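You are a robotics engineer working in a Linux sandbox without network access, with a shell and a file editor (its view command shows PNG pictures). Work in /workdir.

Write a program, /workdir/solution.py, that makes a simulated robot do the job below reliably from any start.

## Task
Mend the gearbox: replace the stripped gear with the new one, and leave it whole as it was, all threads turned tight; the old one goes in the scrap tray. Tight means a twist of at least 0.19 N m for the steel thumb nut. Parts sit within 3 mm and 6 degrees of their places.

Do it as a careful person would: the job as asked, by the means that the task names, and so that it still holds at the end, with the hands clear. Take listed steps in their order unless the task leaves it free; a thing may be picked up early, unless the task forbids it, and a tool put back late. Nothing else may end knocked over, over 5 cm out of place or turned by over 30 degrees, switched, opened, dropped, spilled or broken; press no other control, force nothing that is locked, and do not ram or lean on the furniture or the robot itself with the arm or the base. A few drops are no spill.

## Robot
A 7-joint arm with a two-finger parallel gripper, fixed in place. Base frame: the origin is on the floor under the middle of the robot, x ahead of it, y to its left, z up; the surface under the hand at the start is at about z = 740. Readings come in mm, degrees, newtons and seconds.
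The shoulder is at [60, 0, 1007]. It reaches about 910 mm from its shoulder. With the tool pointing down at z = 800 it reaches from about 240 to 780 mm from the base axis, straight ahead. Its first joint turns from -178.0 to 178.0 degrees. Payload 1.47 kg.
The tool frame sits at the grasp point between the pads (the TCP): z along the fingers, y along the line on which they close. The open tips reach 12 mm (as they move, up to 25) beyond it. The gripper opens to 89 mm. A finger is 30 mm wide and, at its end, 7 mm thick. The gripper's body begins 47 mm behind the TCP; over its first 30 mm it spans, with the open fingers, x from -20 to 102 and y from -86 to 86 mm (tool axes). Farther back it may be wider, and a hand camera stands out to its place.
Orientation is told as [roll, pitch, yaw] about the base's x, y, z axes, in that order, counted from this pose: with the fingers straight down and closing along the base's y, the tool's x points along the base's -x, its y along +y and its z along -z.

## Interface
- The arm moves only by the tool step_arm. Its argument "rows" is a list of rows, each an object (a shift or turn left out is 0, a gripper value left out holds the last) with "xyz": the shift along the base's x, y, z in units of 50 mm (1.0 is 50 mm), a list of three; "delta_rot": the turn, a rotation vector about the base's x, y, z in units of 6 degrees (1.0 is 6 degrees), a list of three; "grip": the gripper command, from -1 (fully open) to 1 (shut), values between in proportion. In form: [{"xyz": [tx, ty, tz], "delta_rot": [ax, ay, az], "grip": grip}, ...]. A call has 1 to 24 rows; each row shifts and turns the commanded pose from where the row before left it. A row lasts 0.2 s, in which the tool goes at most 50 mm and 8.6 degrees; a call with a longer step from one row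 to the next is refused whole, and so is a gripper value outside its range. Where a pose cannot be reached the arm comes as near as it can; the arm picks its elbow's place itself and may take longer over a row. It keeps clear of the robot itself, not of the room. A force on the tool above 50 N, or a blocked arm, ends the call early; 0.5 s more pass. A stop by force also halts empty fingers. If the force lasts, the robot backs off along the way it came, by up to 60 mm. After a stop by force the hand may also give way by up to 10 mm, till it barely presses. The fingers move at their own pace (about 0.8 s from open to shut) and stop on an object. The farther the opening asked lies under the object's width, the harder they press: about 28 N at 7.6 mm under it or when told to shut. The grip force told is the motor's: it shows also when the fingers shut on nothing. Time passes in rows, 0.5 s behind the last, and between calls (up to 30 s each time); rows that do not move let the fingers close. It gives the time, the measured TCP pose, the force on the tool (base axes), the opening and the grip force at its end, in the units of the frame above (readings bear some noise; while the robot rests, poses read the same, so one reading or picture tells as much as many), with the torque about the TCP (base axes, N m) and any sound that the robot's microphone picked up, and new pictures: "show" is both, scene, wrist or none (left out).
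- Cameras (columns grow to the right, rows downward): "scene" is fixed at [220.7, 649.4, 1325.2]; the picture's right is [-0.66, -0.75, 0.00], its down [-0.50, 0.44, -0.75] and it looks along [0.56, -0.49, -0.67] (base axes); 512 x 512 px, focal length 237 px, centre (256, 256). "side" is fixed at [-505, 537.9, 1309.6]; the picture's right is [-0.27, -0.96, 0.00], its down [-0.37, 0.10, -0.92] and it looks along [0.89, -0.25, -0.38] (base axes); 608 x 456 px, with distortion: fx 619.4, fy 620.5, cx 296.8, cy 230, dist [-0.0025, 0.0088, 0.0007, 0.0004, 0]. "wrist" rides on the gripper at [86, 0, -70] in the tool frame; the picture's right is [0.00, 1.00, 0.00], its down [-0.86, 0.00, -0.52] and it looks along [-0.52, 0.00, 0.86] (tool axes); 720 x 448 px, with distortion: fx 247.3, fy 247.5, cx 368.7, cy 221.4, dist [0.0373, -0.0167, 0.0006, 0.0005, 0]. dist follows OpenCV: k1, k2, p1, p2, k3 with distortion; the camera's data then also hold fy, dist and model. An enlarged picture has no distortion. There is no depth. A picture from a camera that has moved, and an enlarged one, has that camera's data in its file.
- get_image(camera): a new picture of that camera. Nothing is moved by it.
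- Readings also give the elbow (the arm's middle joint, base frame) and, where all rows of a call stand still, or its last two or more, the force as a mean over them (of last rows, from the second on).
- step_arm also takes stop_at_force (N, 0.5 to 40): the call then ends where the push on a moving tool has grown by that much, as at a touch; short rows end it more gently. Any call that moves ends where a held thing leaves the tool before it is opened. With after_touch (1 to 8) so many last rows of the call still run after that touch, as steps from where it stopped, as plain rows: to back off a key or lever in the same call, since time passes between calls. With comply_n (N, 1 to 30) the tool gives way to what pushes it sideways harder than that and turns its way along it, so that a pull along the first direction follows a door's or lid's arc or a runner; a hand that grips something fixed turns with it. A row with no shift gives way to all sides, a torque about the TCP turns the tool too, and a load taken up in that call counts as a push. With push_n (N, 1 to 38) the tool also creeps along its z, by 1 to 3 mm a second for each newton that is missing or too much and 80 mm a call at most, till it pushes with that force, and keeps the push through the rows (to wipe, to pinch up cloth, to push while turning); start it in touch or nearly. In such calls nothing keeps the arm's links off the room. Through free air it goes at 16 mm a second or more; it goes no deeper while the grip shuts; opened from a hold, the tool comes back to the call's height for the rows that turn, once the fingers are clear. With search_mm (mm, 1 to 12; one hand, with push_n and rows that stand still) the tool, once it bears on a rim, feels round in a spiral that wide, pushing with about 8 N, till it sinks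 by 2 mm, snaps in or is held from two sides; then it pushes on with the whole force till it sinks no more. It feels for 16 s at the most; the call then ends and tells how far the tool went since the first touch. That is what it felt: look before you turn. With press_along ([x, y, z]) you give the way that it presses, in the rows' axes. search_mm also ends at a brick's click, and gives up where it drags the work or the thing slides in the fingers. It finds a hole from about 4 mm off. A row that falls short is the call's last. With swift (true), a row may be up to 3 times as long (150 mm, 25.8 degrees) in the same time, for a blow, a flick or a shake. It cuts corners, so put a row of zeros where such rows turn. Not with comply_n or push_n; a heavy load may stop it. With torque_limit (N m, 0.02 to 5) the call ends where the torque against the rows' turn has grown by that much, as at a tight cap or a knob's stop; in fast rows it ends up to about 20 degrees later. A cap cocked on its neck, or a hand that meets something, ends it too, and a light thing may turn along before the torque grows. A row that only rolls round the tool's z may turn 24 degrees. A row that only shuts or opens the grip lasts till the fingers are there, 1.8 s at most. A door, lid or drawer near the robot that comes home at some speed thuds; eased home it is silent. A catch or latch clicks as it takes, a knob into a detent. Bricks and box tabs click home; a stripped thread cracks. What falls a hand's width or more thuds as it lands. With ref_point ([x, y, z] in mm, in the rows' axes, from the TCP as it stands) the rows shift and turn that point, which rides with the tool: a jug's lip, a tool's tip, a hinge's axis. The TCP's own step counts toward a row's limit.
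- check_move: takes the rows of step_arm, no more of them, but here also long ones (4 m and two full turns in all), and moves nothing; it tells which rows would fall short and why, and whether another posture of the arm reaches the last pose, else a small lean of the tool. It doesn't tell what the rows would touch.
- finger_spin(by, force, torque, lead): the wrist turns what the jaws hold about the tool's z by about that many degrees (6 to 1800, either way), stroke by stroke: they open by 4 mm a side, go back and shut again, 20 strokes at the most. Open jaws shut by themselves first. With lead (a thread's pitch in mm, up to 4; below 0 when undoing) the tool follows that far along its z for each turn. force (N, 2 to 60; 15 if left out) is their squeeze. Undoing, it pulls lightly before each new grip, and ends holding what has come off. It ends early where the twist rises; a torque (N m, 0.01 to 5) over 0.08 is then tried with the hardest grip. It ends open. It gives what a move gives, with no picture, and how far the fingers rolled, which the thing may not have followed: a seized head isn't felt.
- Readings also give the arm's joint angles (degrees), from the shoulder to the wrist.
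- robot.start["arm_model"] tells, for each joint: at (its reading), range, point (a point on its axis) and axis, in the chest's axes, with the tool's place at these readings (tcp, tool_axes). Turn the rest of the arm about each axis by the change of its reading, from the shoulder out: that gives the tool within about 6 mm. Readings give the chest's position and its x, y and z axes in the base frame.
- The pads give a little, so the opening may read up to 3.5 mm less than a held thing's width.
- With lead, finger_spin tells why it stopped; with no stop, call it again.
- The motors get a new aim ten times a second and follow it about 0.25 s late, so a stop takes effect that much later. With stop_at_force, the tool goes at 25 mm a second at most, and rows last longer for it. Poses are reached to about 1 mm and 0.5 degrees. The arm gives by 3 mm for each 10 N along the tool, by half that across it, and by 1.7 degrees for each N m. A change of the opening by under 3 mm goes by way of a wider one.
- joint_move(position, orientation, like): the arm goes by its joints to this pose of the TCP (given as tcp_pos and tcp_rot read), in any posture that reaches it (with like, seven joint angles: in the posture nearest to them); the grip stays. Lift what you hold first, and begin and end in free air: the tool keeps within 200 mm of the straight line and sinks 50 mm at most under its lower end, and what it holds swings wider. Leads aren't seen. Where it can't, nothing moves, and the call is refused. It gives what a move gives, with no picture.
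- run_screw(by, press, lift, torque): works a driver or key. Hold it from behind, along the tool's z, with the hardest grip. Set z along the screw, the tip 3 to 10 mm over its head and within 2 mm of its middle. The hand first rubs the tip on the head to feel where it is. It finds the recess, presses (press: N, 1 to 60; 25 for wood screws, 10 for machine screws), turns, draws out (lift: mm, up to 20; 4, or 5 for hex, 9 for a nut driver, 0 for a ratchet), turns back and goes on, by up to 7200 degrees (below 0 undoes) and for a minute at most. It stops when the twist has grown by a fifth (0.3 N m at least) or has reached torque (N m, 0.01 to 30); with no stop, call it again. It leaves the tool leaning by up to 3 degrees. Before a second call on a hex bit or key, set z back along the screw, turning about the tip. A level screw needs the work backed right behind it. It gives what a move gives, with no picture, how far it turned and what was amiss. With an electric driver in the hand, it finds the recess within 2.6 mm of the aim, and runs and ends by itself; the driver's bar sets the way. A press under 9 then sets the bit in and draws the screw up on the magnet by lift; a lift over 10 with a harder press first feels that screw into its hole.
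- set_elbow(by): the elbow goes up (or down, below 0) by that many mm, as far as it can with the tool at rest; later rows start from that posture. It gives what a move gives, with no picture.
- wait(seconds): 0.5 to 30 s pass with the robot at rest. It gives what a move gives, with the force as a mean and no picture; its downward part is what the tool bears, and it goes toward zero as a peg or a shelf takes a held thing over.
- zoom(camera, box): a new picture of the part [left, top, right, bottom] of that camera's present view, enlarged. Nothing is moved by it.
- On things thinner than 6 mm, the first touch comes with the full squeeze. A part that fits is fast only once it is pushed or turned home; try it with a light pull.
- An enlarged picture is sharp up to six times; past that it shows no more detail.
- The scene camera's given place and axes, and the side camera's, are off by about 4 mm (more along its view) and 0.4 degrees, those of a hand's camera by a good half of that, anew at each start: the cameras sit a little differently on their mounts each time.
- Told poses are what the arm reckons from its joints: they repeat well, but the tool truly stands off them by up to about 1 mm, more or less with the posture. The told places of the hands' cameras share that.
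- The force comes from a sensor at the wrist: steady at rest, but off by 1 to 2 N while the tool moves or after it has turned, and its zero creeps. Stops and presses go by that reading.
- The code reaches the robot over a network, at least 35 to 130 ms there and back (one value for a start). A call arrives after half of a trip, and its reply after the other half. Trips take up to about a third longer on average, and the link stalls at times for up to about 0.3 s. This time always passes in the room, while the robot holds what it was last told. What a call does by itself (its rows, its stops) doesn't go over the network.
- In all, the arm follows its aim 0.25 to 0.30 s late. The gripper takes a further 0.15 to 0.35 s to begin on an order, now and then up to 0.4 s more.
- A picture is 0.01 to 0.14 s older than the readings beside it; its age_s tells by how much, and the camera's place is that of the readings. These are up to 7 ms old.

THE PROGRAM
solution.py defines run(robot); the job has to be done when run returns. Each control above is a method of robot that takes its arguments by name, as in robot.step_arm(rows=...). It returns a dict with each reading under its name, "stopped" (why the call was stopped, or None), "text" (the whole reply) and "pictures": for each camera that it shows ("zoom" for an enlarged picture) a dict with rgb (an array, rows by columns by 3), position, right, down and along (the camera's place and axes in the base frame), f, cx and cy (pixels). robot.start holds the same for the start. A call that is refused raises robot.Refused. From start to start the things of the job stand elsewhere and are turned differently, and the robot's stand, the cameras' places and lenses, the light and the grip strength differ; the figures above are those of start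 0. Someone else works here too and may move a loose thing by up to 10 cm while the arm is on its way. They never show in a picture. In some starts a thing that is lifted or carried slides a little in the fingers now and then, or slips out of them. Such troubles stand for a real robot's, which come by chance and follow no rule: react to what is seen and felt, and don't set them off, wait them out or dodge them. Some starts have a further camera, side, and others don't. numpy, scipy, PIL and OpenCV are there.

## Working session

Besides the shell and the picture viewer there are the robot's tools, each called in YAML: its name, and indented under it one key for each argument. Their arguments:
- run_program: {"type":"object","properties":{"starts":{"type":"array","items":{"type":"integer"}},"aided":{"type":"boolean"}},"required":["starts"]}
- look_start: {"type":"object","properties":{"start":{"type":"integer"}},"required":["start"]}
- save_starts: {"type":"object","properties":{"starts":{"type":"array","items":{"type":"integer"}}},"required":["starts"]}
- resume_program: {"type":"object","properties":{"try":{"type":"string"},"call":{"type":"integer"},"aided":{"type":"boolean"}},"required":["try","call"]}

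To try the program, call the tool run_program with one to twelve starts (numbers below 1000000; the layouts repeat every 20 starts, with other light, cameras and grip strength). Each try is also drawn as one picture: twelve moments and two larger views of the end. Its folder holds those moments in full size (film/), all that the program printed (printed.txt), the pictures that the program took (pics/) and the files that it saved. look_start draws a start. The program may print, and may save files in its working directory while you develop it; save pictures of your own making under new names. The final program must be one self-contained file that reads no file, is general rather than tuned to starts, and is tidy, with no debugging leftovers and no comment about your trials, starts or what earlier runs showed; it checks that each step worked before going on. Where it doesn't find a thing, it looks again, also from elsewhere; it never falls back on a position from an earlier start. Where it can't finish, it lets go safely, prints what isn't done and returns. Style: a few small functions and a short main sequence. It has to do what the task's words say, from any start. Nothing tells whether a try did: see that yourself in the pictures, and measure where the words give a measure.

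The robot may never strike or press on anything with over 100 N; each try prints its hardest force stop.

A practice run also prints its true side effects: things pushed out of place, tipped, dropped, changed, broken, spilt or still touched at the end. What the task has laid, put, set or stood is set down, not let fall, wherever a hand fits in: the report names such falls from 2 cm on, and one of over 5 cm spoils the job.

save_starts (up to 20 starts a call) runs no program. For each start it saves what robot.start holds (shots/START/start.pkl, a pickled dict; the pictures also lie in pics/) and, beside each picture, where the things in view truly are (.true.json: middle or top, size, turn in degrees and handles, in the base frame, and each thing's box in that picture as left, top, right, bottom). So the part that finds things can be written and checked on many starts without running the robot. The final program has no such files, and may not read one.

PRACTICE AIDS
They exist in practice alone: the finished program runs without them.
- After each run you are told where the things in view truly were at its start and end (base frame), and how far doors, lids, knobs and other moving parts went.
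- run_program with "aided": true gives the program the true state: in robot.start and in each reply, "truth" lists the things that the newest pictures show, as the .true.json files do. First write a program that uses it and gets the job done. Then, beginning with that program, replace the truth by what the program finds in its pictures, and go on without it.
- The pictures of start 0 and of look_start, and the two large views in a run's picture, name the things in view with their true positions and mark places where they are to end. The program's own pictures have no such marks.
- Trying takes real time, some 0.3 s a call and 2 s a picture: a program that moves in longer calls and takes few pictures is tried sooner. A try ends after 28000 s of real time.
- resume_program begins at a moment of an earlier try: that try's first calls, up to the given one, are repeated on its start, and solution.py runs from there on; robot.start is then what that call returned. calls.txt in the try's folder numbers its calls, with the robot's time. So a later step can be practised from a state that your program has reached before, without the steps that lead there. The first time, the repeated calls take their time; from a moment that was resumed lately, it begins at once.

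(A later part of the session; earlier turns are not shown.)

View /workdir/my/all_wrist0.png

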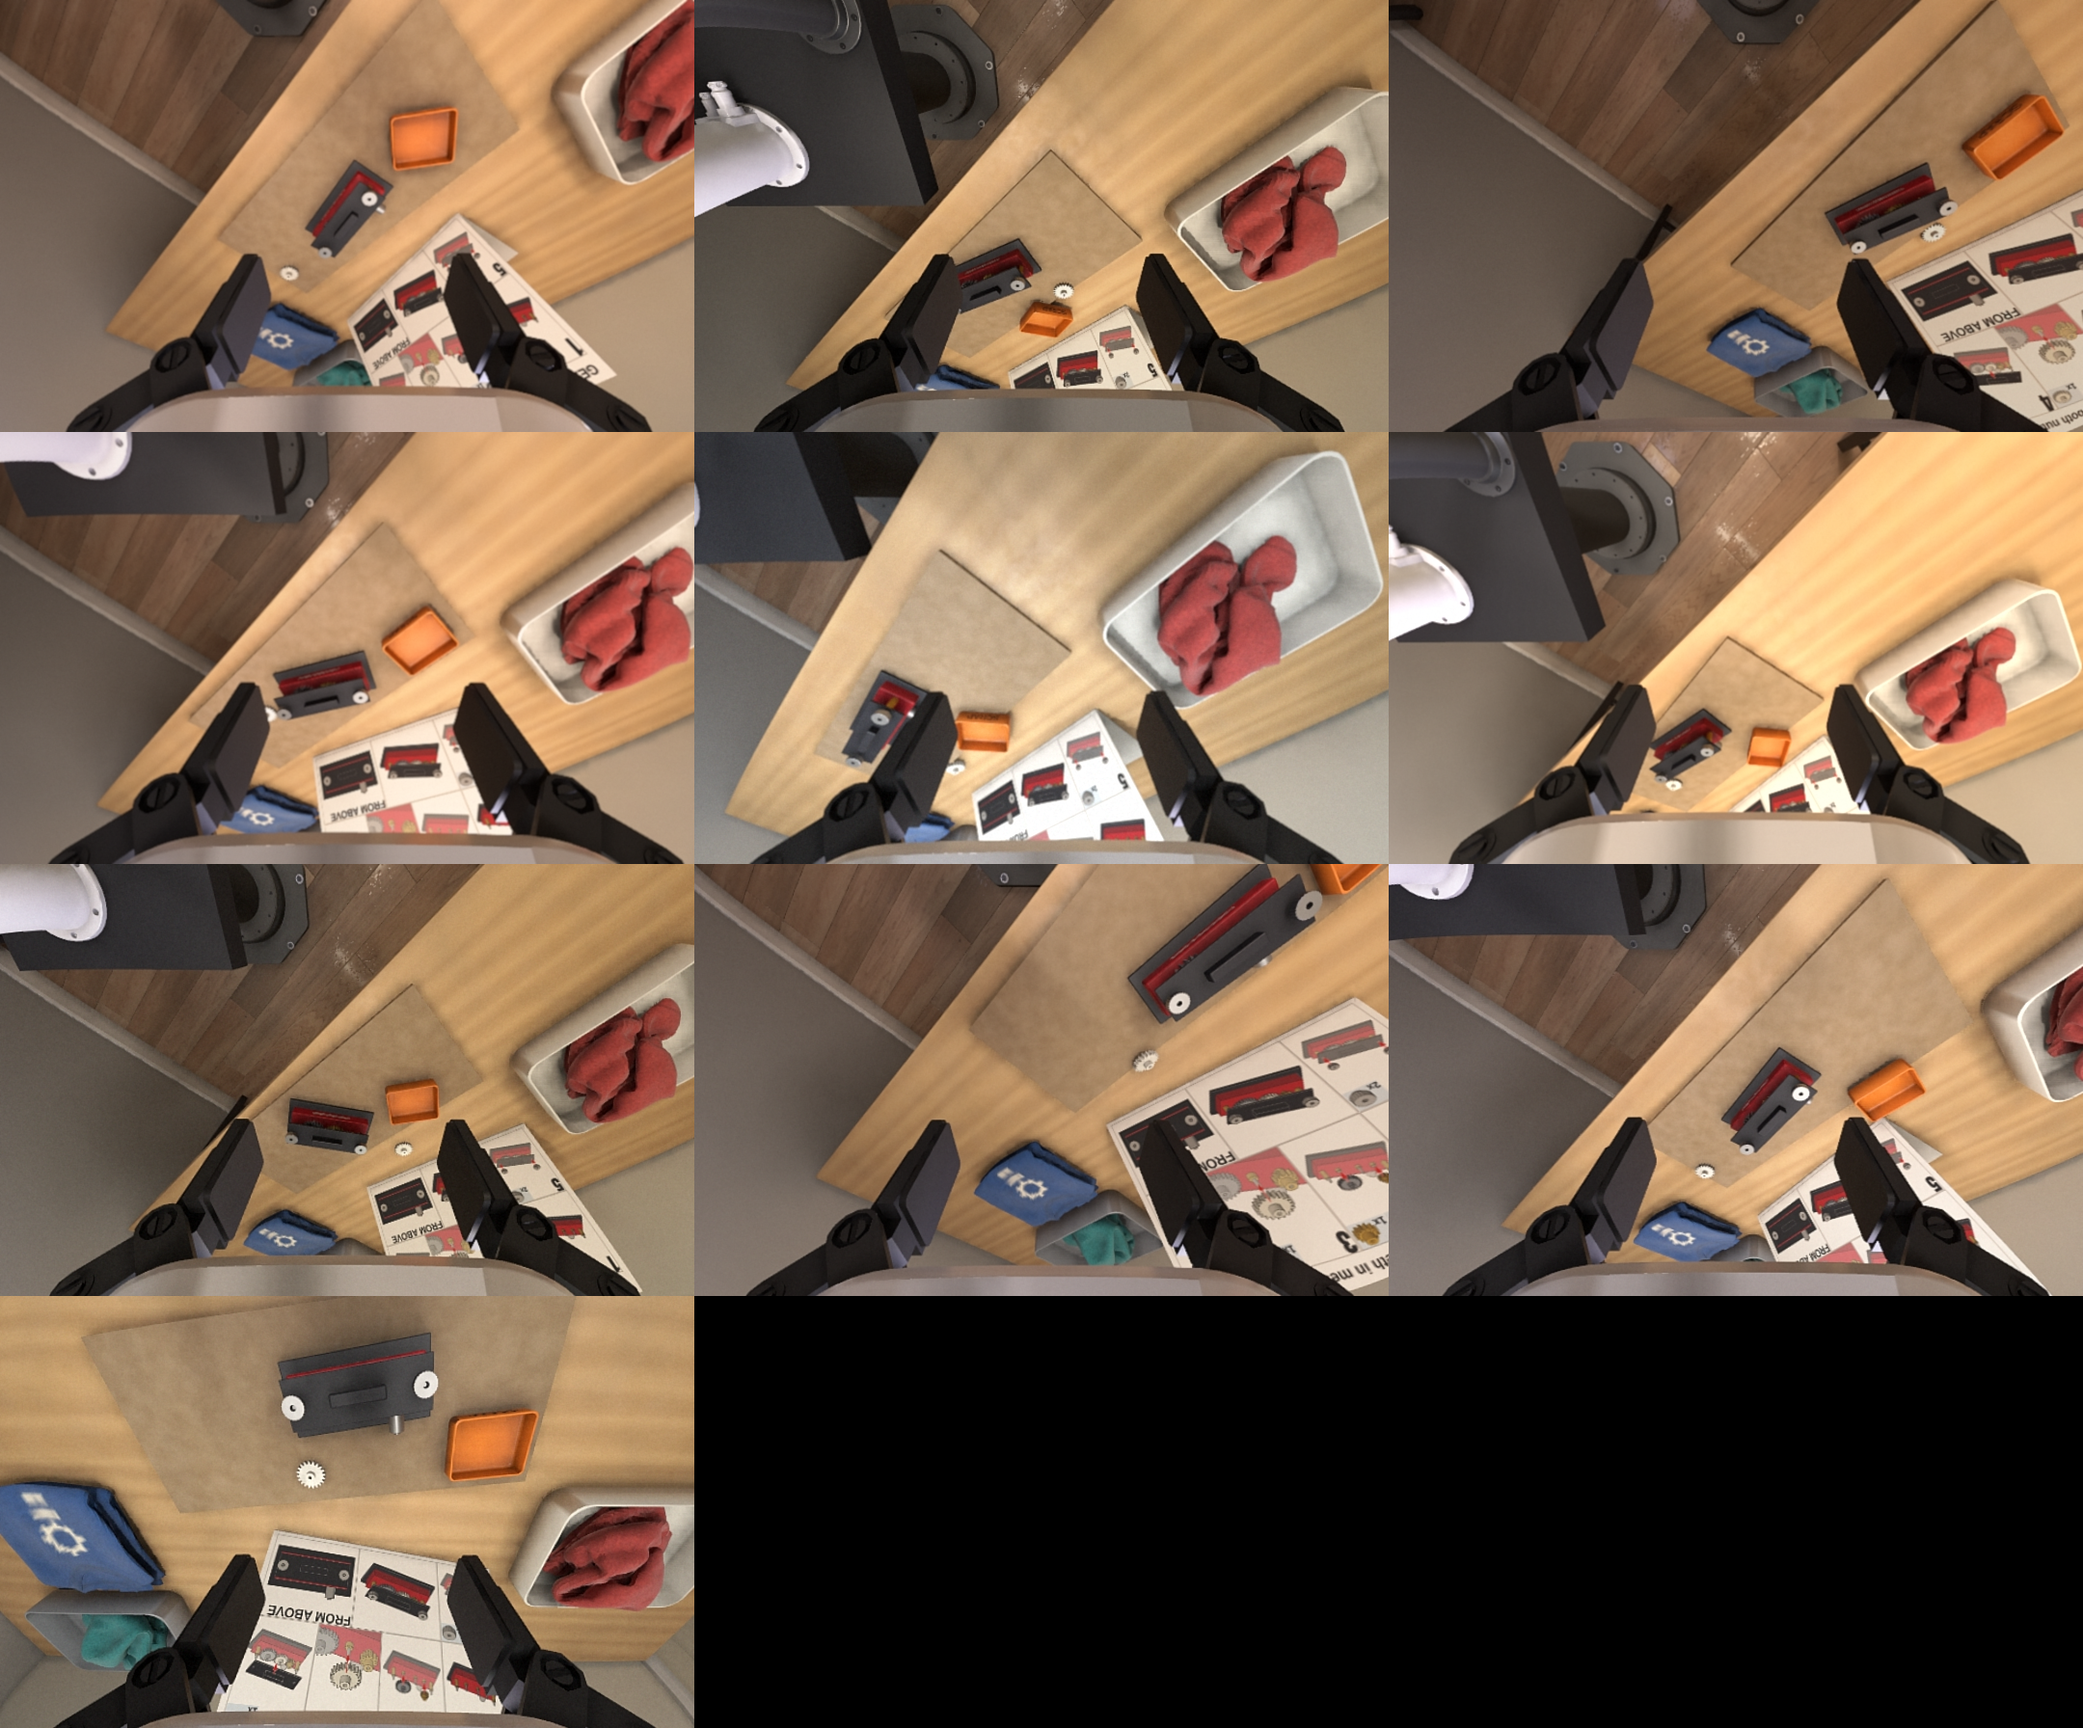

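View /workdir/my/all_scene0.png

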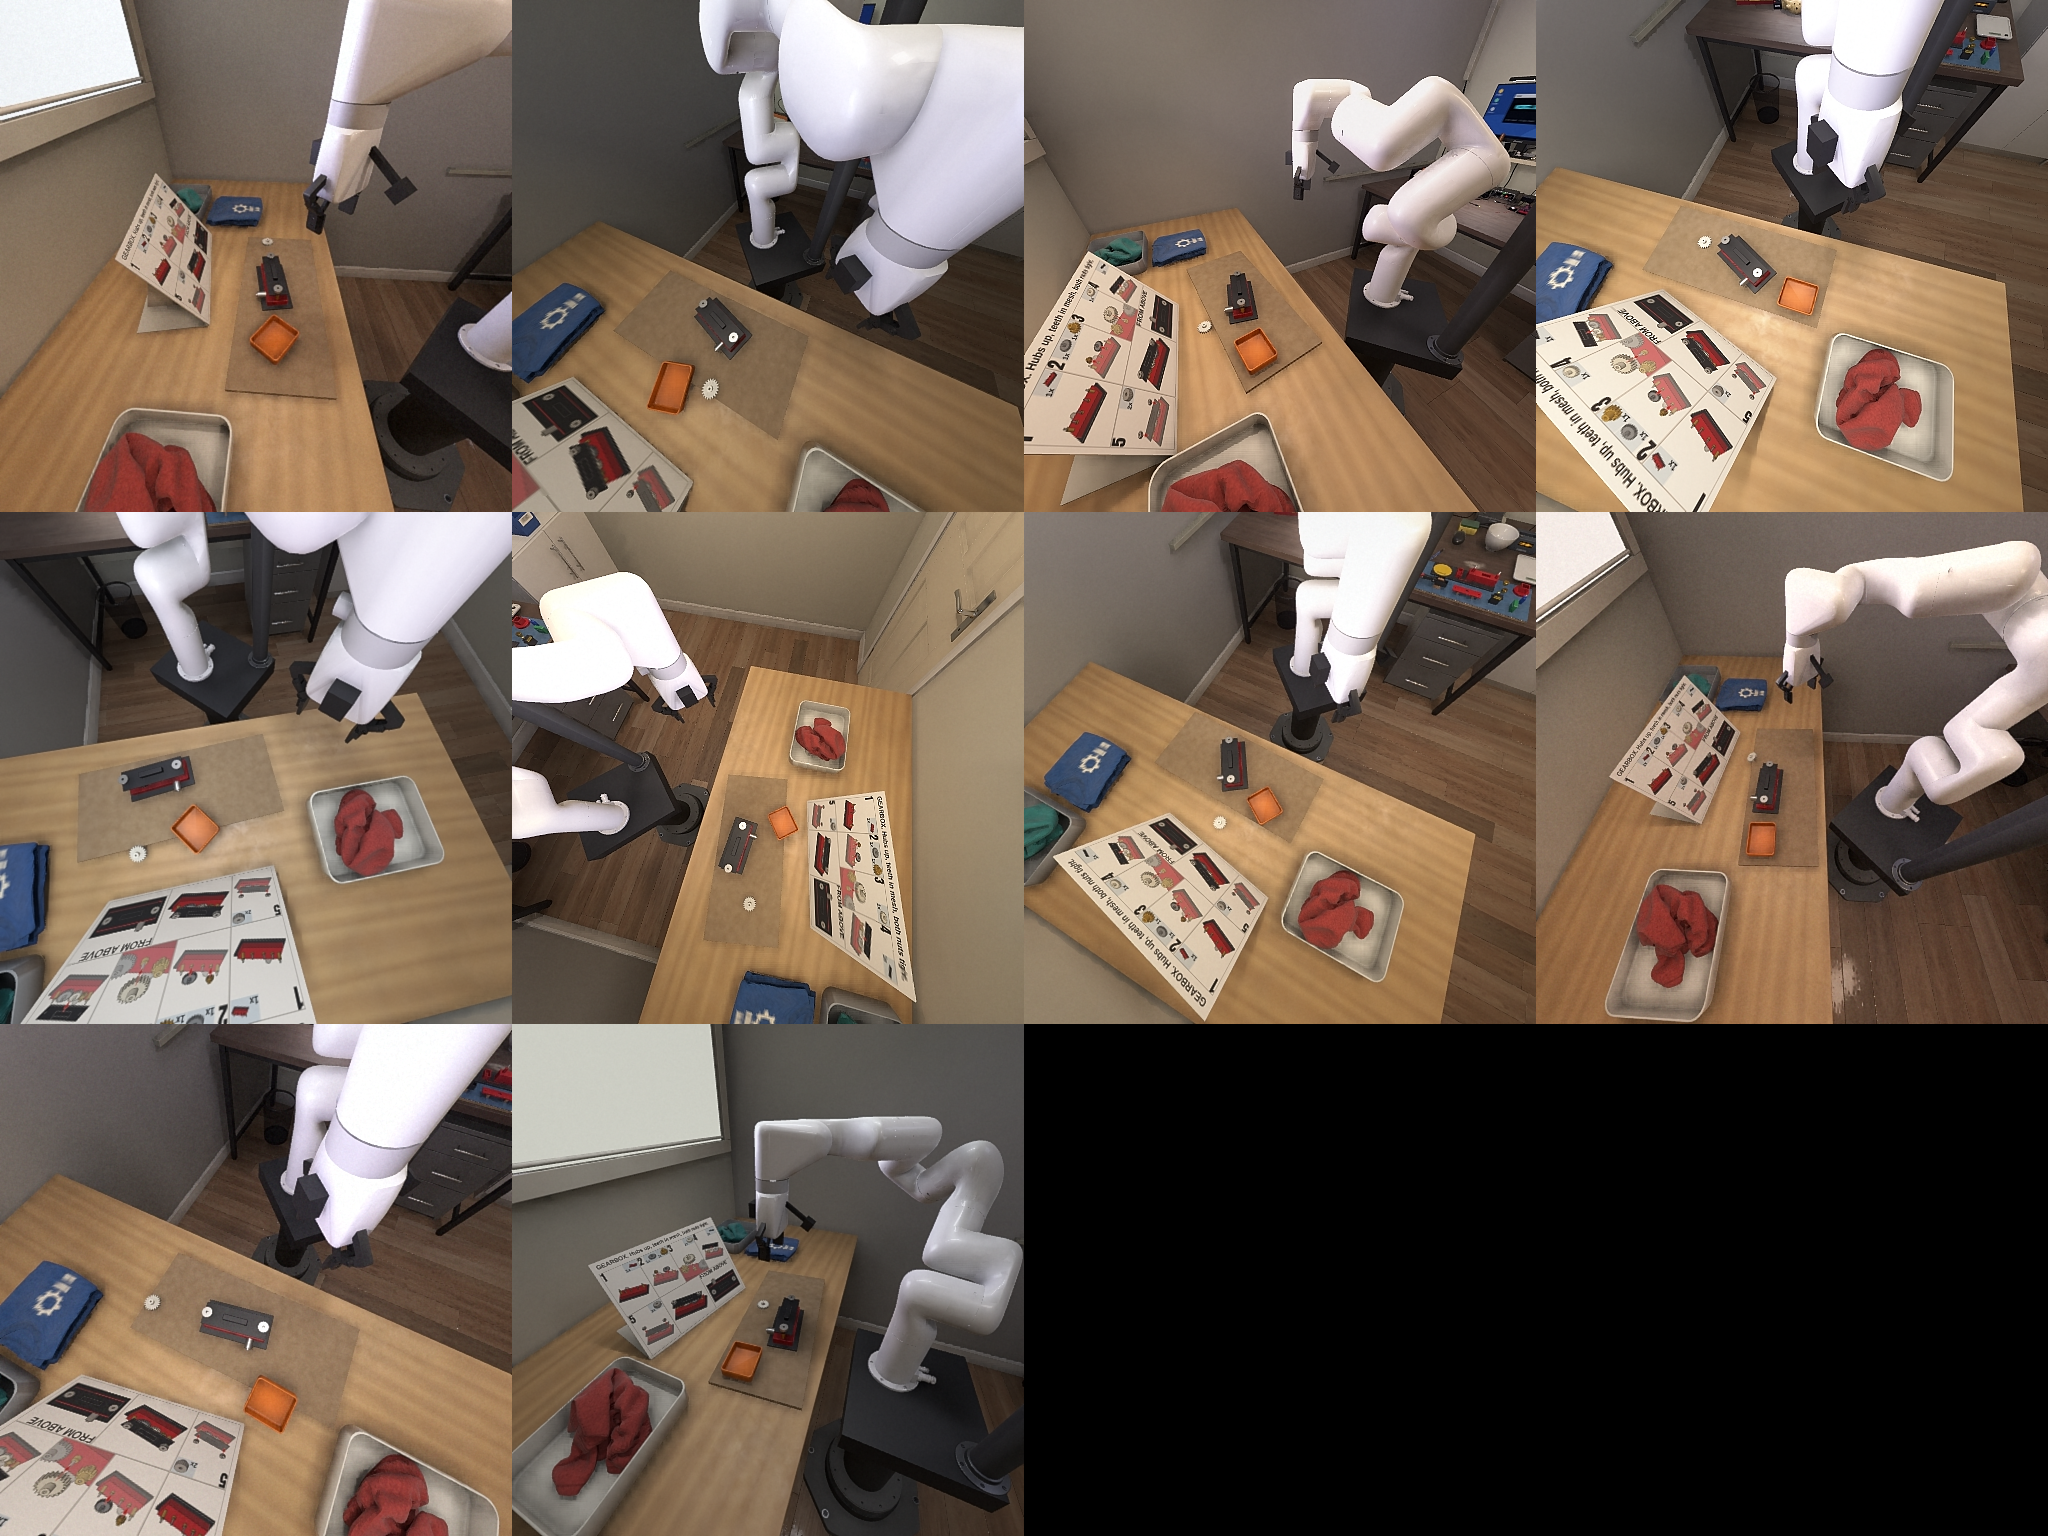

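View /workdir/my/all_scene1.png

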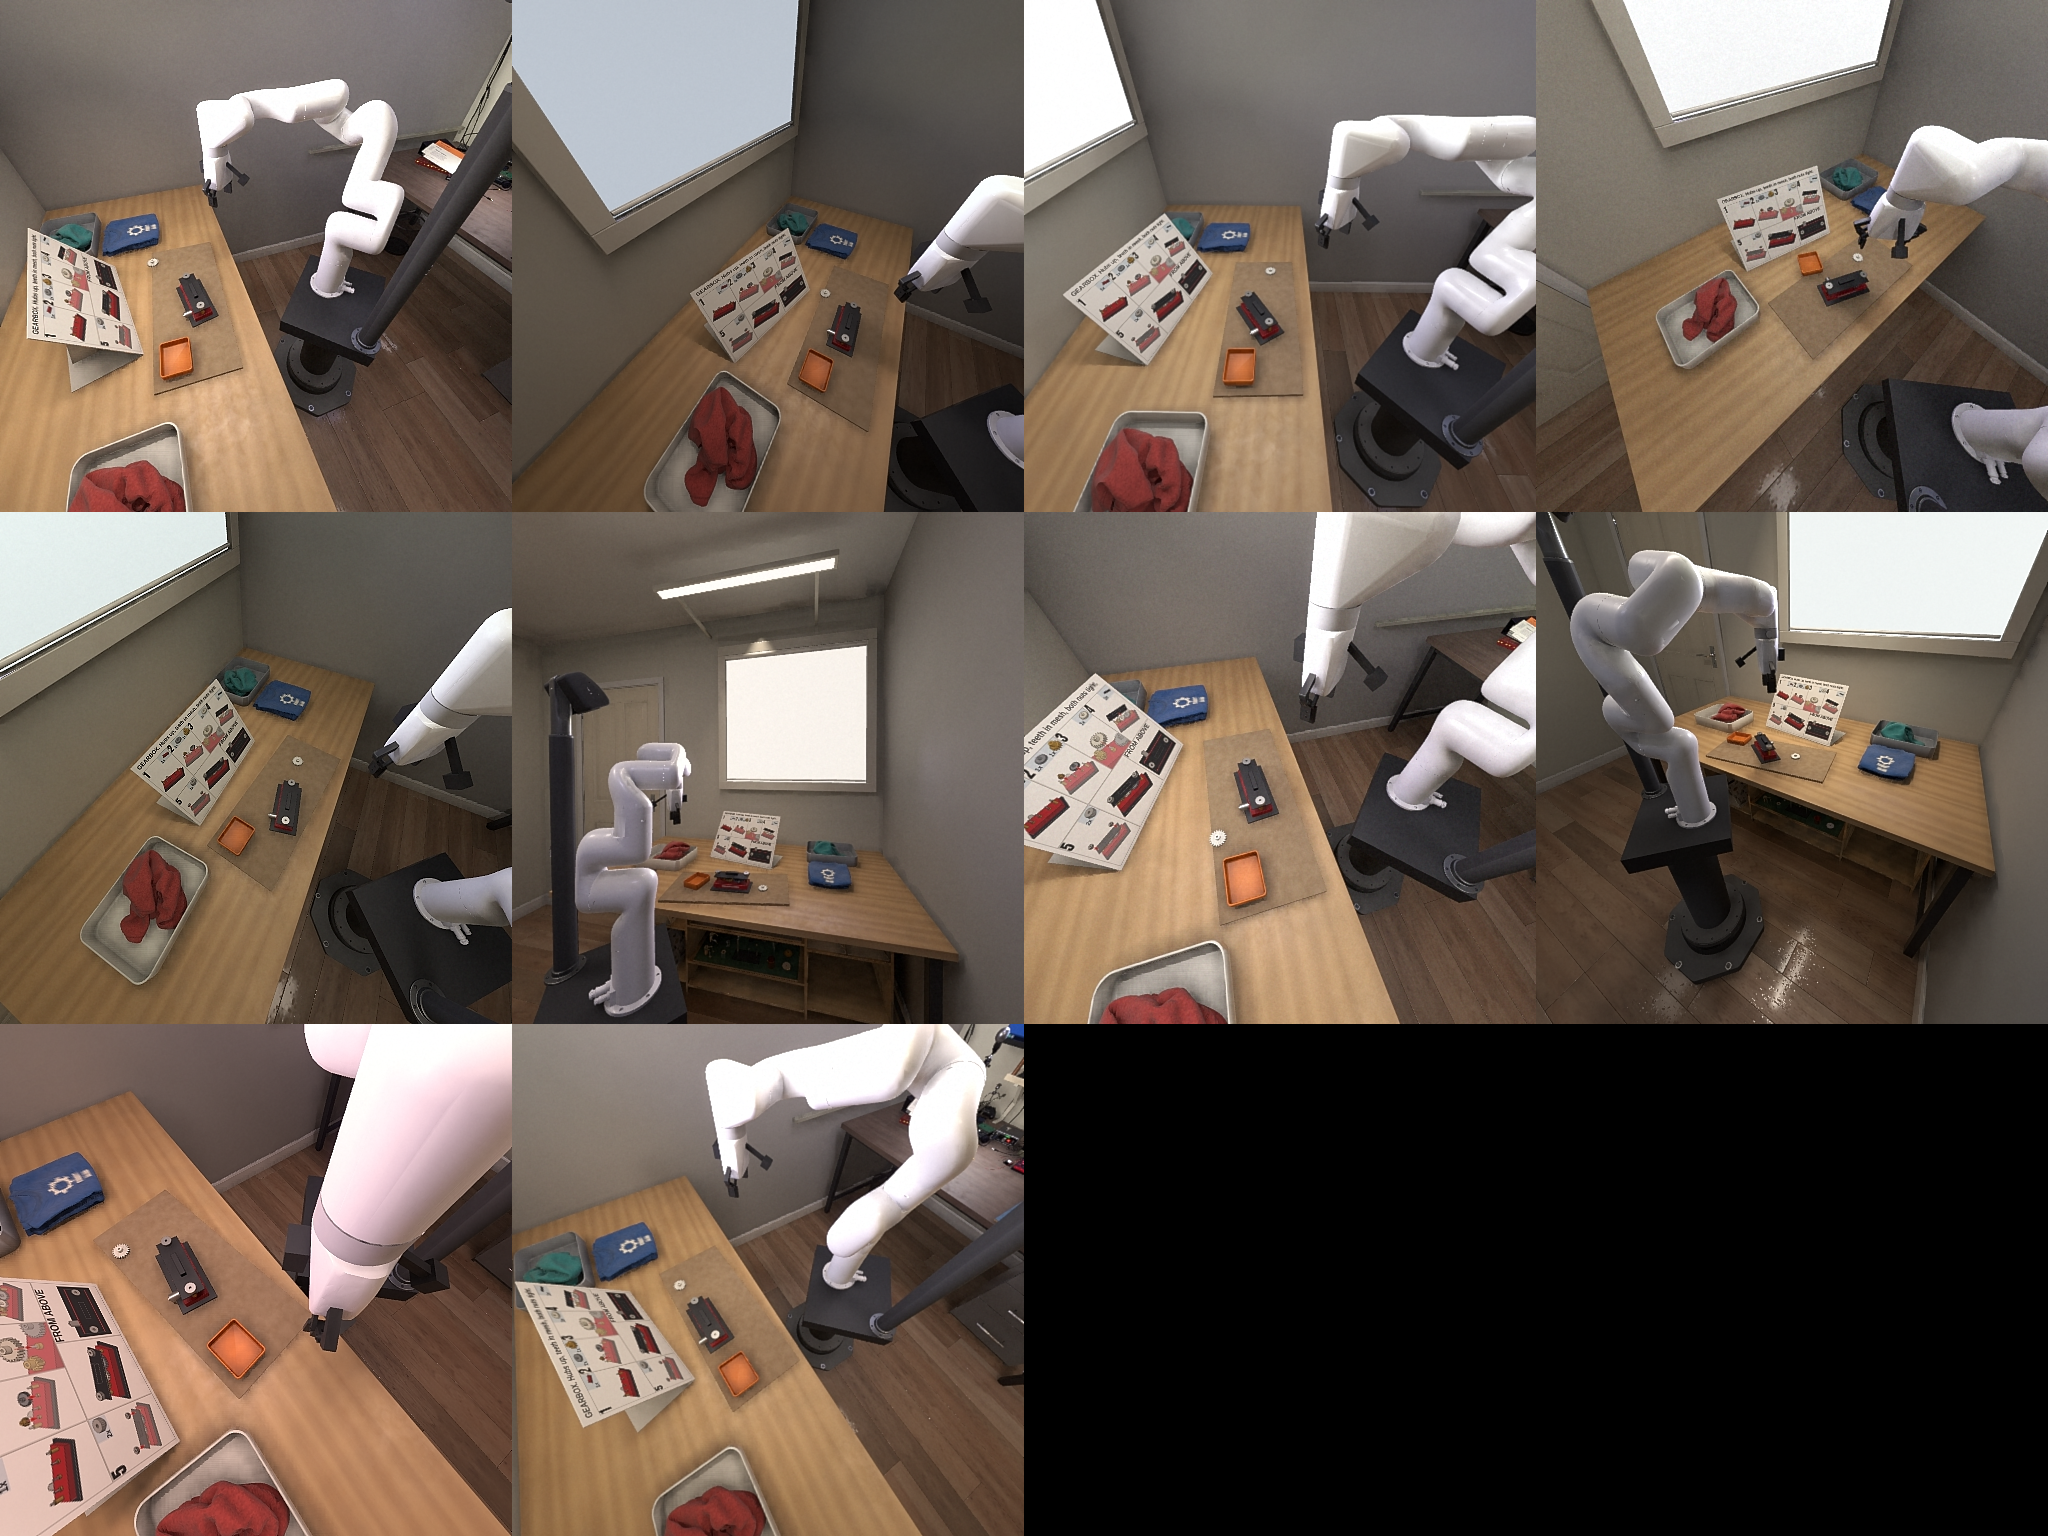

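```bash
cd /workdir; cat > base.py <<'E'
import numpy as np, cv2
from scipy.spatial.transform import Rotation as Rot
R0 = np.diag([-1., 1., -1.])
class Arm:
    def __init__(s, robot):
        s.r = robot; s.last = robot.start; s.truth = {}
        s.note(robot.start)
    def note(s, rep):
        if 'tcp_pos' in rep: s.last = rep
        nuts=[]
        for t in rep.get('truth', []) if isinstance(rep.get('truth', []), list) else rep['truth'].get('things', []):
            if t['name']=='steel thumb nut': nuts.append(t)
            else: s.truth[t['name']] = t
        if nuts: s.truth['nuts']=nuts
        return rep
    @property
    def pos(s): return np.array(s.last['tcp_pos'], float)
    @property
    def rot(s): return Rot.from_euler('xyz', s.last['tcp_rot'], degrees=True)
    def step(s, rows, **k): return s.note(s.r.step_arm(rows=rows, **k))
    def go(s, p=None, rot=None, grip=None, mm=40, deg=8, settle=1, **k):
        p = s.pos if p is None else np.array(p, float)
        if rot is None: rot = s.rot
        elif not isinstance(rot, Rot): rot = Rot.from_euler('z', rot, degrees=True)
        while True:
            d = p - s.pos; w = (rot * s.rot.inv()).as_rotvec(degrees=True)
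            n = max(1, int(np.ceil(max(np.linalg.norm(d) / mm, np.linalg.norm(w) / deg))))
            m = min(n, 24 - settle)
            row = {'xyz': (d / n / 50).tolist(), 'delta_rot': (w / n / 6).tolist()}
            if grip is not None: row['grip'] = grip
            rep = s.step([row] * m + [{}] * settle, **k)
            if m == n or rep['stopped']: return rep
def show(tag, rep):
    print(tag, 't', rep['t'], rep['tcp_pos'], rep['tcp_rot'], 'F', rep['ft_force'], 'M', rep['moment'], 'w', rep['gripper_width'], rep['finger_force'], rep['stopped'])
def project(cam, P):
    d = np.atleast_2d(P) - cam['position']
    z = d @ cam['along']; x = d @ cam['right'] / z; y = d @ cam['down'] / z
    if 'dist' in cam:
        k1, k2, p1, p2, k3 = cam['dist']; r2 = x*x + y*y; g = 1 + r2*(k1 + r2*(k2 + r2*k3))
        x, y = x*g + 2*p1*x*y + p2*(r2 + 2*x*x), y*g + p1*(r2 + 2*y*y) + 2*p2*x*y
    return np.stack([cam['cx'] + cam['f']*x, cam['cy'] + cam.get('fy', cam['f'])*y], -1)
def zoom_at(a, cam, P, half):
    u, v = project(cam, P)[0]
    return a.note(a.r.zoom(camera='wrist', box=[int(max(0,u-half)), int(max(0,v-half)), int(min(720,u+half)), int(min(448,v+half))]))
E
cat base.py > solution.py; cat >> solution.py <<'E'
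def run(robot):
    a = Arm(robot)
    print(robot.start['truth'])
    c = np.array(a.truth['gear cover']['centre']); yaw = a.truth['gear cover']['yaw'] + 90
    rep = a.go([470, 0, 1020], Rot.from_euler('xyz', [0, -45, 0], degrees=True), show='wrist'); print(rep['text'])
    r = zoom_at(a, rep['pictures']['wrist'], [741, 3, 873], 200); print(r['text'], {k:(v if k!='rgb' else v.shape) for k,v in r['pictures']['zoom'].items()}, r.keys())
    ex = np.array([np.cos(np.radians(yaw)), np.sin(np.radians(yaw)), 0]); ey = np.cross([0,0,1], ex)
    rep = a.go(c + [0,0,60] + 60*ex, yaw, show='wrist'); show('above', rep)
    cam = rep['pictures']['wrist']
    zoom_at(a, cam, c + 69*ey, 50)
    rep = a.go(c + [0,0,60] - 70*ex, yaw)
    rep = a.go(c + [0,0,-25] - 70*ex, yaw, show='wrist'); show('side', rep)
    zoom_at(a, rep['pictures']['wrist'], c, 150)
    rep = a.go(c + [0,0,60] - 70*ex, yaw)
    rep = a.go(c + [0,0,60] - 130*ey, yaw+90)
    rep = a.go(c + [0,0,-25] - 130*ey, yaw+90, show='wrist'); show('side', rep); print(rep['text'])
    zoom_at(a, rep['pictures']['wrist'], c-60*ey, 80)
    rep = a.go(c + [0,0,60] - 130*ey, yaw+90)
    g = np.array(a.truth['new gear']['centre'])
    rep = a.go(g + [0,0,120], yaw+90)
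    rep = a.go(g + [0,0,40], yaw+90, show='wrist')
    zoom_at(a, rep['pictures']['wrist'], g, 60)
    for gr in [-0.5,0,0.25,0.5,0.75,0.9,1]:
        rep = a.step([{'grip':gr}], show='wrist' if gr in (0.25,1) else 'none'); show('grip %s'%gr, rep)
E
```

```text
(no output)
```

run_program:
  starts: [9]
  aided: true

```text
start 9: the program ran to its end; ended at 22 s after 22 calls; force stops 0; side effects: none; picture: runs/002_start9/film.png
truly, at the start (base frame, mm): gearbox housing middle [382.0, -31.0, 784.0], turned -81.0 degrees; brass pinion middle [369.0, 12.0, 796.0], turned -81.0 degrees; large gear middle [381.0, -64.0, 796.0], turned -81.0 degrees; new gear middle [490.0, -102.0, 759.0], turned 175.0 degrees; gear cover middle [376.0, -32.0, 815.0], turned -81.0 degrees; steel thumb nut middle [365.0, 37.0, 817.0], turned -81.0 degrees; steel thumb nut middle [387.0, -100.0, 817.0], turned -81.0 degrees; stripped gear middle [375.0, -20.0, 796.0], turned -81.0 degrees; scrap top [444.0, 145.0, 755.0], turned -84.0 degrees; brown work mat middle [411.0, -65.0, 745.0], turned -84.0 degrees; scrap tray middle [444.0, 145.0, 765.0], turned -84.0 degrees; gearbox leaflet middle [741.0, 3.0, 873.0], turned -103.0 degrees
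truly, at the end (base frame, mm): gearbox housing middle [382.0, -31.0, 784.0], turned -81.0 degrees; brass pinion middle [369.0, 12.0, 796.0], turned -81.0 degrees; large gear middle [381.0, -64.0, 796.0], turned -81.0 degrees; new gear middle [490.0, -102.0, 759.0], turned 175.0 degrees; gear cover middle [376.0, -32.0, 815.0], turned -81.0 degrees; steel thumb nut middle [365.0, 37.0, 817.0], turned -81.0 degrees; steel thumb nut middle [387.0, -100.0, 817.0], turned -81.0 degrees; stripped gear middle [375.0, -20.0, 796.0], turned -81.0 degrees; scrap top [444.0, 145.0, 755.0], turned -84.0 degrees; brown work mat middle [411.0, -65.0, 745.0], turned -84.0 degrees; scrap tray middle [444.0, 145.0, 765.0], turned -84.0 degrees; gearbox leaflet middle [741.0, 3.0, 873.0], turned -103.0 degrees
0]}]
t: 2.0
tcp_pos: [469.9, 0.3, 1019.3]
tcp_rot: [-0.2, -44.9, 0.3]
ft_force: [0.1, -0.3, -0.4]
moment: [0.03, -0.03, 0.02]
gripper_width: 88.8
finger_force: 0.1
joint angles: [58.4, -66.2, -51.3, 155.7, -81.6, 50.8, -125.7]
elbow: [-39.1, -239.1, 1155.1]
joints allow a turn about the tool's z of: [360.0, -50.0]
chest position: [-0.0, -0.1, 1006.9]
chest axes: [[1.0, 0.0, 0.0], [0.0, 1.0, 0.0], [0.0, 0.0, 1.0]]
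1.15 times; it has an f, cx and cy of its own {'position': array([ 3.5970e+02, -1.0000e-01,  1.0093e+03]), 'right': array([-0.0014,  1.    , -0.002 ]), 'down': array([0.2432, 0.0023, 0.97  ]), 'along': array([ 9.700e-01,  8.000e-04, -2.432e-01]), 'f': 285.1, 'cx': 358.7, 'cy': 250.7, 'age_s': 0.03, 'rgb': (450, 720, 3)} dict_keys(['stopped', 'text', '1.15 times; it has an f, cx and cy of its own', 'truth', 'pictures'])
above t 4.0 [434.7, -22.6, 876.0] [0.1, -0.1, 8.9] F [0.3, -0.3, -0.1] M [0.04, 0.04, 0.01] w 88.8 0.0 None
side t 7.1 [306.0, -43.1, 790.8] [-0.1, 0.0, 8.9] F [0.3, -0.4, -0.1] M [0.07, 0.05, -0.01] w 88.8 0.1 None
side t 10.9 [340.8, -85.6, 875.2] [0.3, 0.2, 42.0] F [0.1, -0.3, -0.2] M [0.06, 0.03, -0.01] w 88.8 0.1 None
t: 10.9
tcp_pos: [340.8, -85.6, 875.2]
tcp_rot: [0.3, 0.2, 42.0]
ft_force: [0.1, -0.3, -0.2]
moment: [0.06, 0.03, -0.01]
gripper_width: 88.8
finger_force: 0.1
joint angles: [79.0, -115.5, -60.2, 150.0, -77.2, 126.9, -175.7]
elbow: [51.9, -278.8, 903.8]
out of reach, approached as far as the arm can: row 1 (row 1: joint 2, 7 at its end (1 is at the shoulder); short by 16.0 mm and 7.0 degrees)
joints allow a turn about the tool's z of: [360.0, 0.0]
chest position: [-0.0, -0.1, 1006.9]
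chest axes: [[1.0, 0.0, 0.0], [0.0, 1.0, 0.0], [0.0, 0.0, 1.0]]
grip -0.5 t 14.4 [343.5, -83.4, 876.3] [0.0, 0.9, 42.5] F [0.4, -0.2, -0.1] M [0.02, 0.06, -0.01] w 66.8 0.0 None
grip 0 t 15.6 [343.5, -83.4, 876.3] [0.0, 0.9, 42.5] F [0.3, -0.2, -0.1] M [0.04, 0.04, -0.01] w 44.0 0.1 None
grip 0.25 t 16.8 [343.5, -83.4, 876.3] [0.0, 0.9, 42.5] F [0.3, -0.2, -0.2] M [0.03, 0.05, -0.01] w 32.8 0.0 None
grip 0.5 t 17.9 [343.5, -83.4, 876.3] [0.0, 0.9, 42.5] F [0.3, -0.2, -0.1] M [0.03, 0.03, 0.0] w 22.0 0.1 None
grip 0.75 t 19.1 [343.5, -83.4, 876.3] [0.0, 0.9, 42.5] F [0.3, -0.3, -0.1] M [0.05, 0.05, 0.0] w 10.8 0.0 None
grip 0.9 t 20.8 [343.5, -83.4, 876.3] [0.0, 0.9, 42.5] F [0.4, -0.3, 0.0] M [0.04, 0.05, -0.01] w 4.8 0.0 None
grip 1 t 21.7 [343.5, -83.4, 876.3] [0.0, 0.9, 42.5] F [0.3, -0.3, 0.0] M [0.05, 0.04, -0.01] w 0.0 22.5 None
```

```bash
cd /workdir; ls runs runs/002_start9 runs/002_start9/pics; cat runs/002_start9/calls.txt | cut -c1-200 | head; head -c 1800 runs/002_start9/printed.txt
```

```text
runs:
002_start9

runs/002_start9:
calls.txt
film
film.png
pics
printed.txt
solution.py

runs/002_start9/pics:
000_scene.json
000_scene.png
000_side.json
000_side.png
000_wrist.json
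000_wrist.png
001_wrist.json
001_wrist.png
002_zoom.json
002_zoom.png
003_wrist.json
003_wrist.png
004_zoom.json
004_zoom.png
007_wrist.json
007_wrist.png
008_zoom.json
008_zoom.png
011_wrist.json
011_wrist.png
013_zoom.json
013_zoom.png
016_wrist.json
016_wrist.png
017_zoom.json
017_zoom.png
020_wrist.json
020_wrist.png
025_wrist.json
025_wrist.png
1 2.0 s step_arm
2 2.0 s zoom
3 4.0 s step_arm
4 4.0 s zoom
5 5.6 s step_arm
6 7.1 s step_arm
7 7.2 s zoom
8 8.6 s step_arm
9 10.1 s step_arm
10 10.9 s step_arm
[{'name': 'gearbox housing', 'centre': [382.0, -31.0, 784.0], 'size': [180.0, 102.0, 66.0], 'yaw': -81.0, 'tilt': 0, 'foot_top_z': [751.0, 817.0]}, {'name': 'brass pinion', 'centre': [369.0, 12.0, 796.0], 'size': [27.0, 27.0, 17.0], 'yaw': -81.0, 'tilt': 0, 'foot_top_z': [788.0, 805.0]}, {'name': 'large gear', 'centre': [381.0, -64.0, 796.0], 'size': [51.0, 51.0, 17.0], 'yaw': -81.0, 'tilt': 0, 'foot_top_z': [788.0, 805.0]}, {'name': 'new gear', 'centre': [490.0, -102.0, 759.0], 'size': [43.0, 43.0, 17.0], 'yaw': 175.0, 'tilt': 0, 'foot_top_z': [751.0, 768.0]}, {'name': 'gear cover', 'centre': [376.0, -32.0, 815.0], 'size': [160.0, 54.0, 18.0], 'yaw': -81.0, 'tilt': 0, 'foot_top_z': [806.0, 824.0]}, {'name': 'steel thumb nut', 'centre': [365.0, 37.0, 817.0], 'size': [25.0, 24.0, 14.0], 'yaw': -81.0, 'tilt': 0, 'foot_top_z': [810.0, 824.0]}, {'name': 'steel thumb nut', 'centre': [387.0, -100.0, 817.0], 'size': [25.0, 24.0, 14.0], 'yaw': -81.0, 'tilt': 0, 'foot_top_z': [810.0, 824.0]}, {'name': 'stripped gear', 'centre': [375.0, -20.0, 796.0], 'size': [43.0, 41.0, 17.0], 'yaw': -81.0, 'tilt': 0, 'foot_top_z': [788.0, 805.0]}, {'name': 'scrap', 'top': [444.0, 145.0, 755.0], 'size': [94.0, 79.0], 'yaw': -84.0}, {'name': 'brown work mat', 'centre': [411.0, -65.0, 745.0], 'size':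 [560.0, 245.0, 11.0], 'yaw': -84.0, 'tilt': 0, 'foot_top_z': [740.0, 751.0]}, {'name': 'scrap tray', 'centre': [444.0, 145.0, 765.0], 'size': [100.0, 85.0, 28.0], 'yaw': -84.0, 'tilt': 0, 'foot_top_z': [751.0, 779.0]}, {'name': 'gearbox leaflet', 'centre': [741.0, 3.0, 873.0], 'size': [420.0, 193.0, 265.0], 'yaw': -103.0, 'tilt': 0, 'foot_top_z': [740.0, 1005.0]}]
t: 2.0
tcp_pos: [469.9, 0.3, 1019.3]
tcp_rot: [-0.2, -44.9, 0.3]
ft_force: [0.1, -0.3, -0.4]
moment: [0.03, -0.03, 0.02]
gripper_width: 88
```

```bash
cd /workdir; cat > mont.py <<'E'
import sys,cv2,numpy as np
out=sys.argv[1]; n=int(sys.argv[2]); sc=float(sys.argv[3]); fs=sys.argv[4:]
ims=[cv2.imread(f) for f in fs]
h=max(i.shape[0] for i in ims); w=max(i.shape[1] for i in ims)
o=[]
for f,i in zip(fs,ims):
    c=np.zeros((h,w,3),np.uint8); c[:i.shape[0],:i.shape[1]]=i
    c=cv2.resize(c,None,fx=sc,fy=sc,interpolation=cv2.INTER_AREA)
    cv2.putText(c,f.replace('runs/','').replace('pics/',''),(3,12),0,0.4,(0,255,255),1); o.append(c)
while len(o)%n:o.append(np.zeros_like(o[0]))
cv2.imwrite(out,np.vstack([np.hstack(o[i:i+n]) for i in range(0,len(o),n)]))
E
python3 mont.py my/m.png 2 1 runs/002_start9/pics/00{2_zoom,3_wrist,4_zoom,7_wrist,8_zoom}.png runs/002_start9/pics/020_wrist.png
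```

```text
(no output)
```

View /workdir/my/m.png

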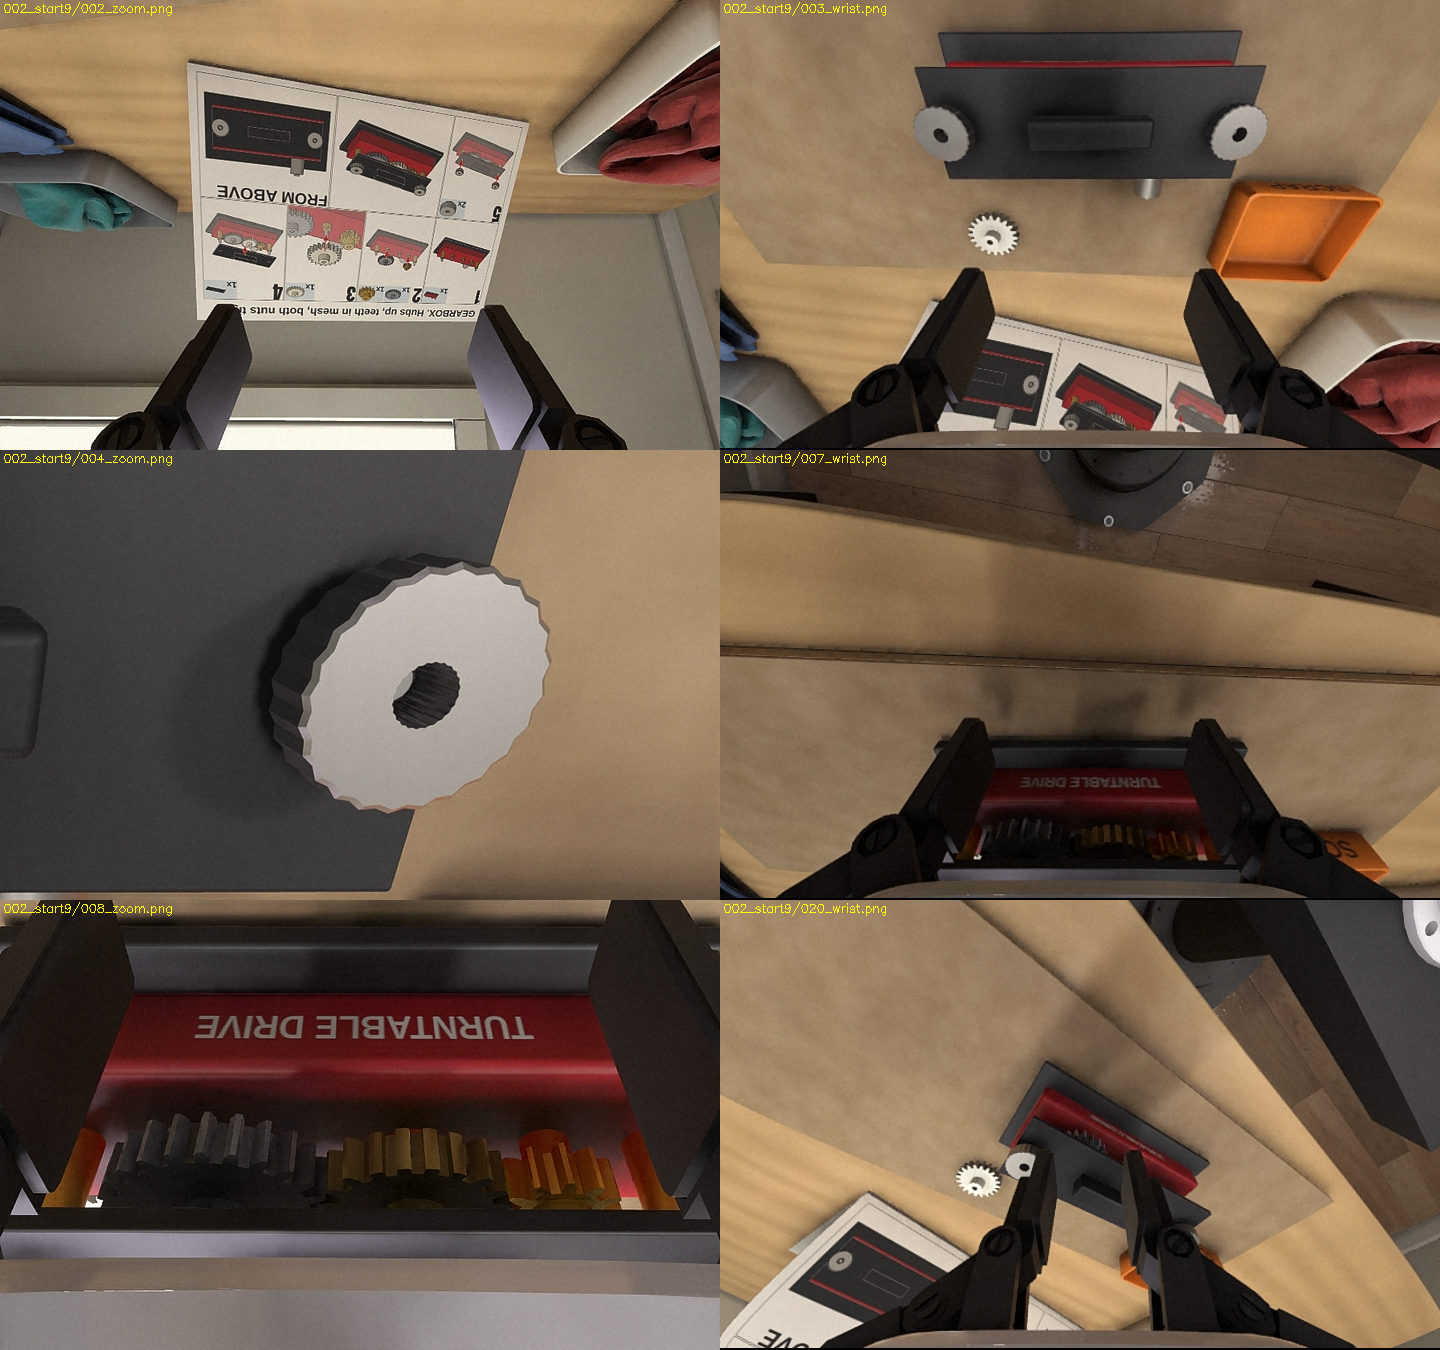

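```bash
cd /workdir; cat >> base.py <<'E'
def wrap(a): return (a + 180) % 360 - 180
def gv(w): return float(np.clip(1 - w / 44.4, -1, 1))
def posture(a, p, yaw):
    az = np.degrees(np.arctan2(p[1], p[0] - 60))
    return a.note(a.r.joint_move(position=[float(x) for x in p], orientation=[0, 0, float(wrap(yaw))], like=[float(az), 0, 0, 110, 0, 70, float(wrap(az - 180 - yaw))]))
E
cat base.py > solution.py; cat >> solution.py <<'E'
def run(robot):
    a = Arm(robot)
    c = np.array(a.truth['gear cover']['centre']); yaw = a.truth['gear cover']['yaw']
    ex = np.array([np.cos(np.radians(yaw)), np.sin(np.radians(yaw)), 0]); ey = np.cross([0,0,1], ex)
    rep = posture(a, c + [0,0,200], yaw); print(rep['text'])
    park = c + 170*ex + 20*ey
    a.go([*park[:2], 900], yaw)
    for w in [88, 60, 43, 32, 24, 14, 6]:
        a.go([*park[:2], 783], yaw); a.step([{'grip': gv(w)}])
        rep = a.go([*park[:2], 760], yaw, mm=1.05, stop_at_force=3); show('touch %d' % w, rep)
    print(rep['text'])
    a.go([*park[:2], 880], yaw, grip=gv(40))
    n = c + 69.5*ex
    rep = a.go([*n[:2], 870], yaw, show='wrist')
    rep = a.go([*n[:2], 838], yaw, mm=10, show='wrist'); show('at nut', rep)
    rep = a.step([{'grip': 1}]); show('grip', rep)
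    for i in range(4):
        rep = a.note(robot.finger_spin(by=-900, force=40, lead=-1)); print(rep['text'], rep.keys())
        rep = a.step([{}], show='wrist'); print(a.truth['nuts'])
        if rep['gripper_width'] < 26: break
    rep = a.go(a.pos + [0,0,30], show='wrist', stop_at_force=8); show('lift', rep); print(a.truth['nuts'])
    zoom_at(a, rep['pictures']['wrist'], a.pos + [0,0,-30], 70)
E
```

```text
(no output)
```

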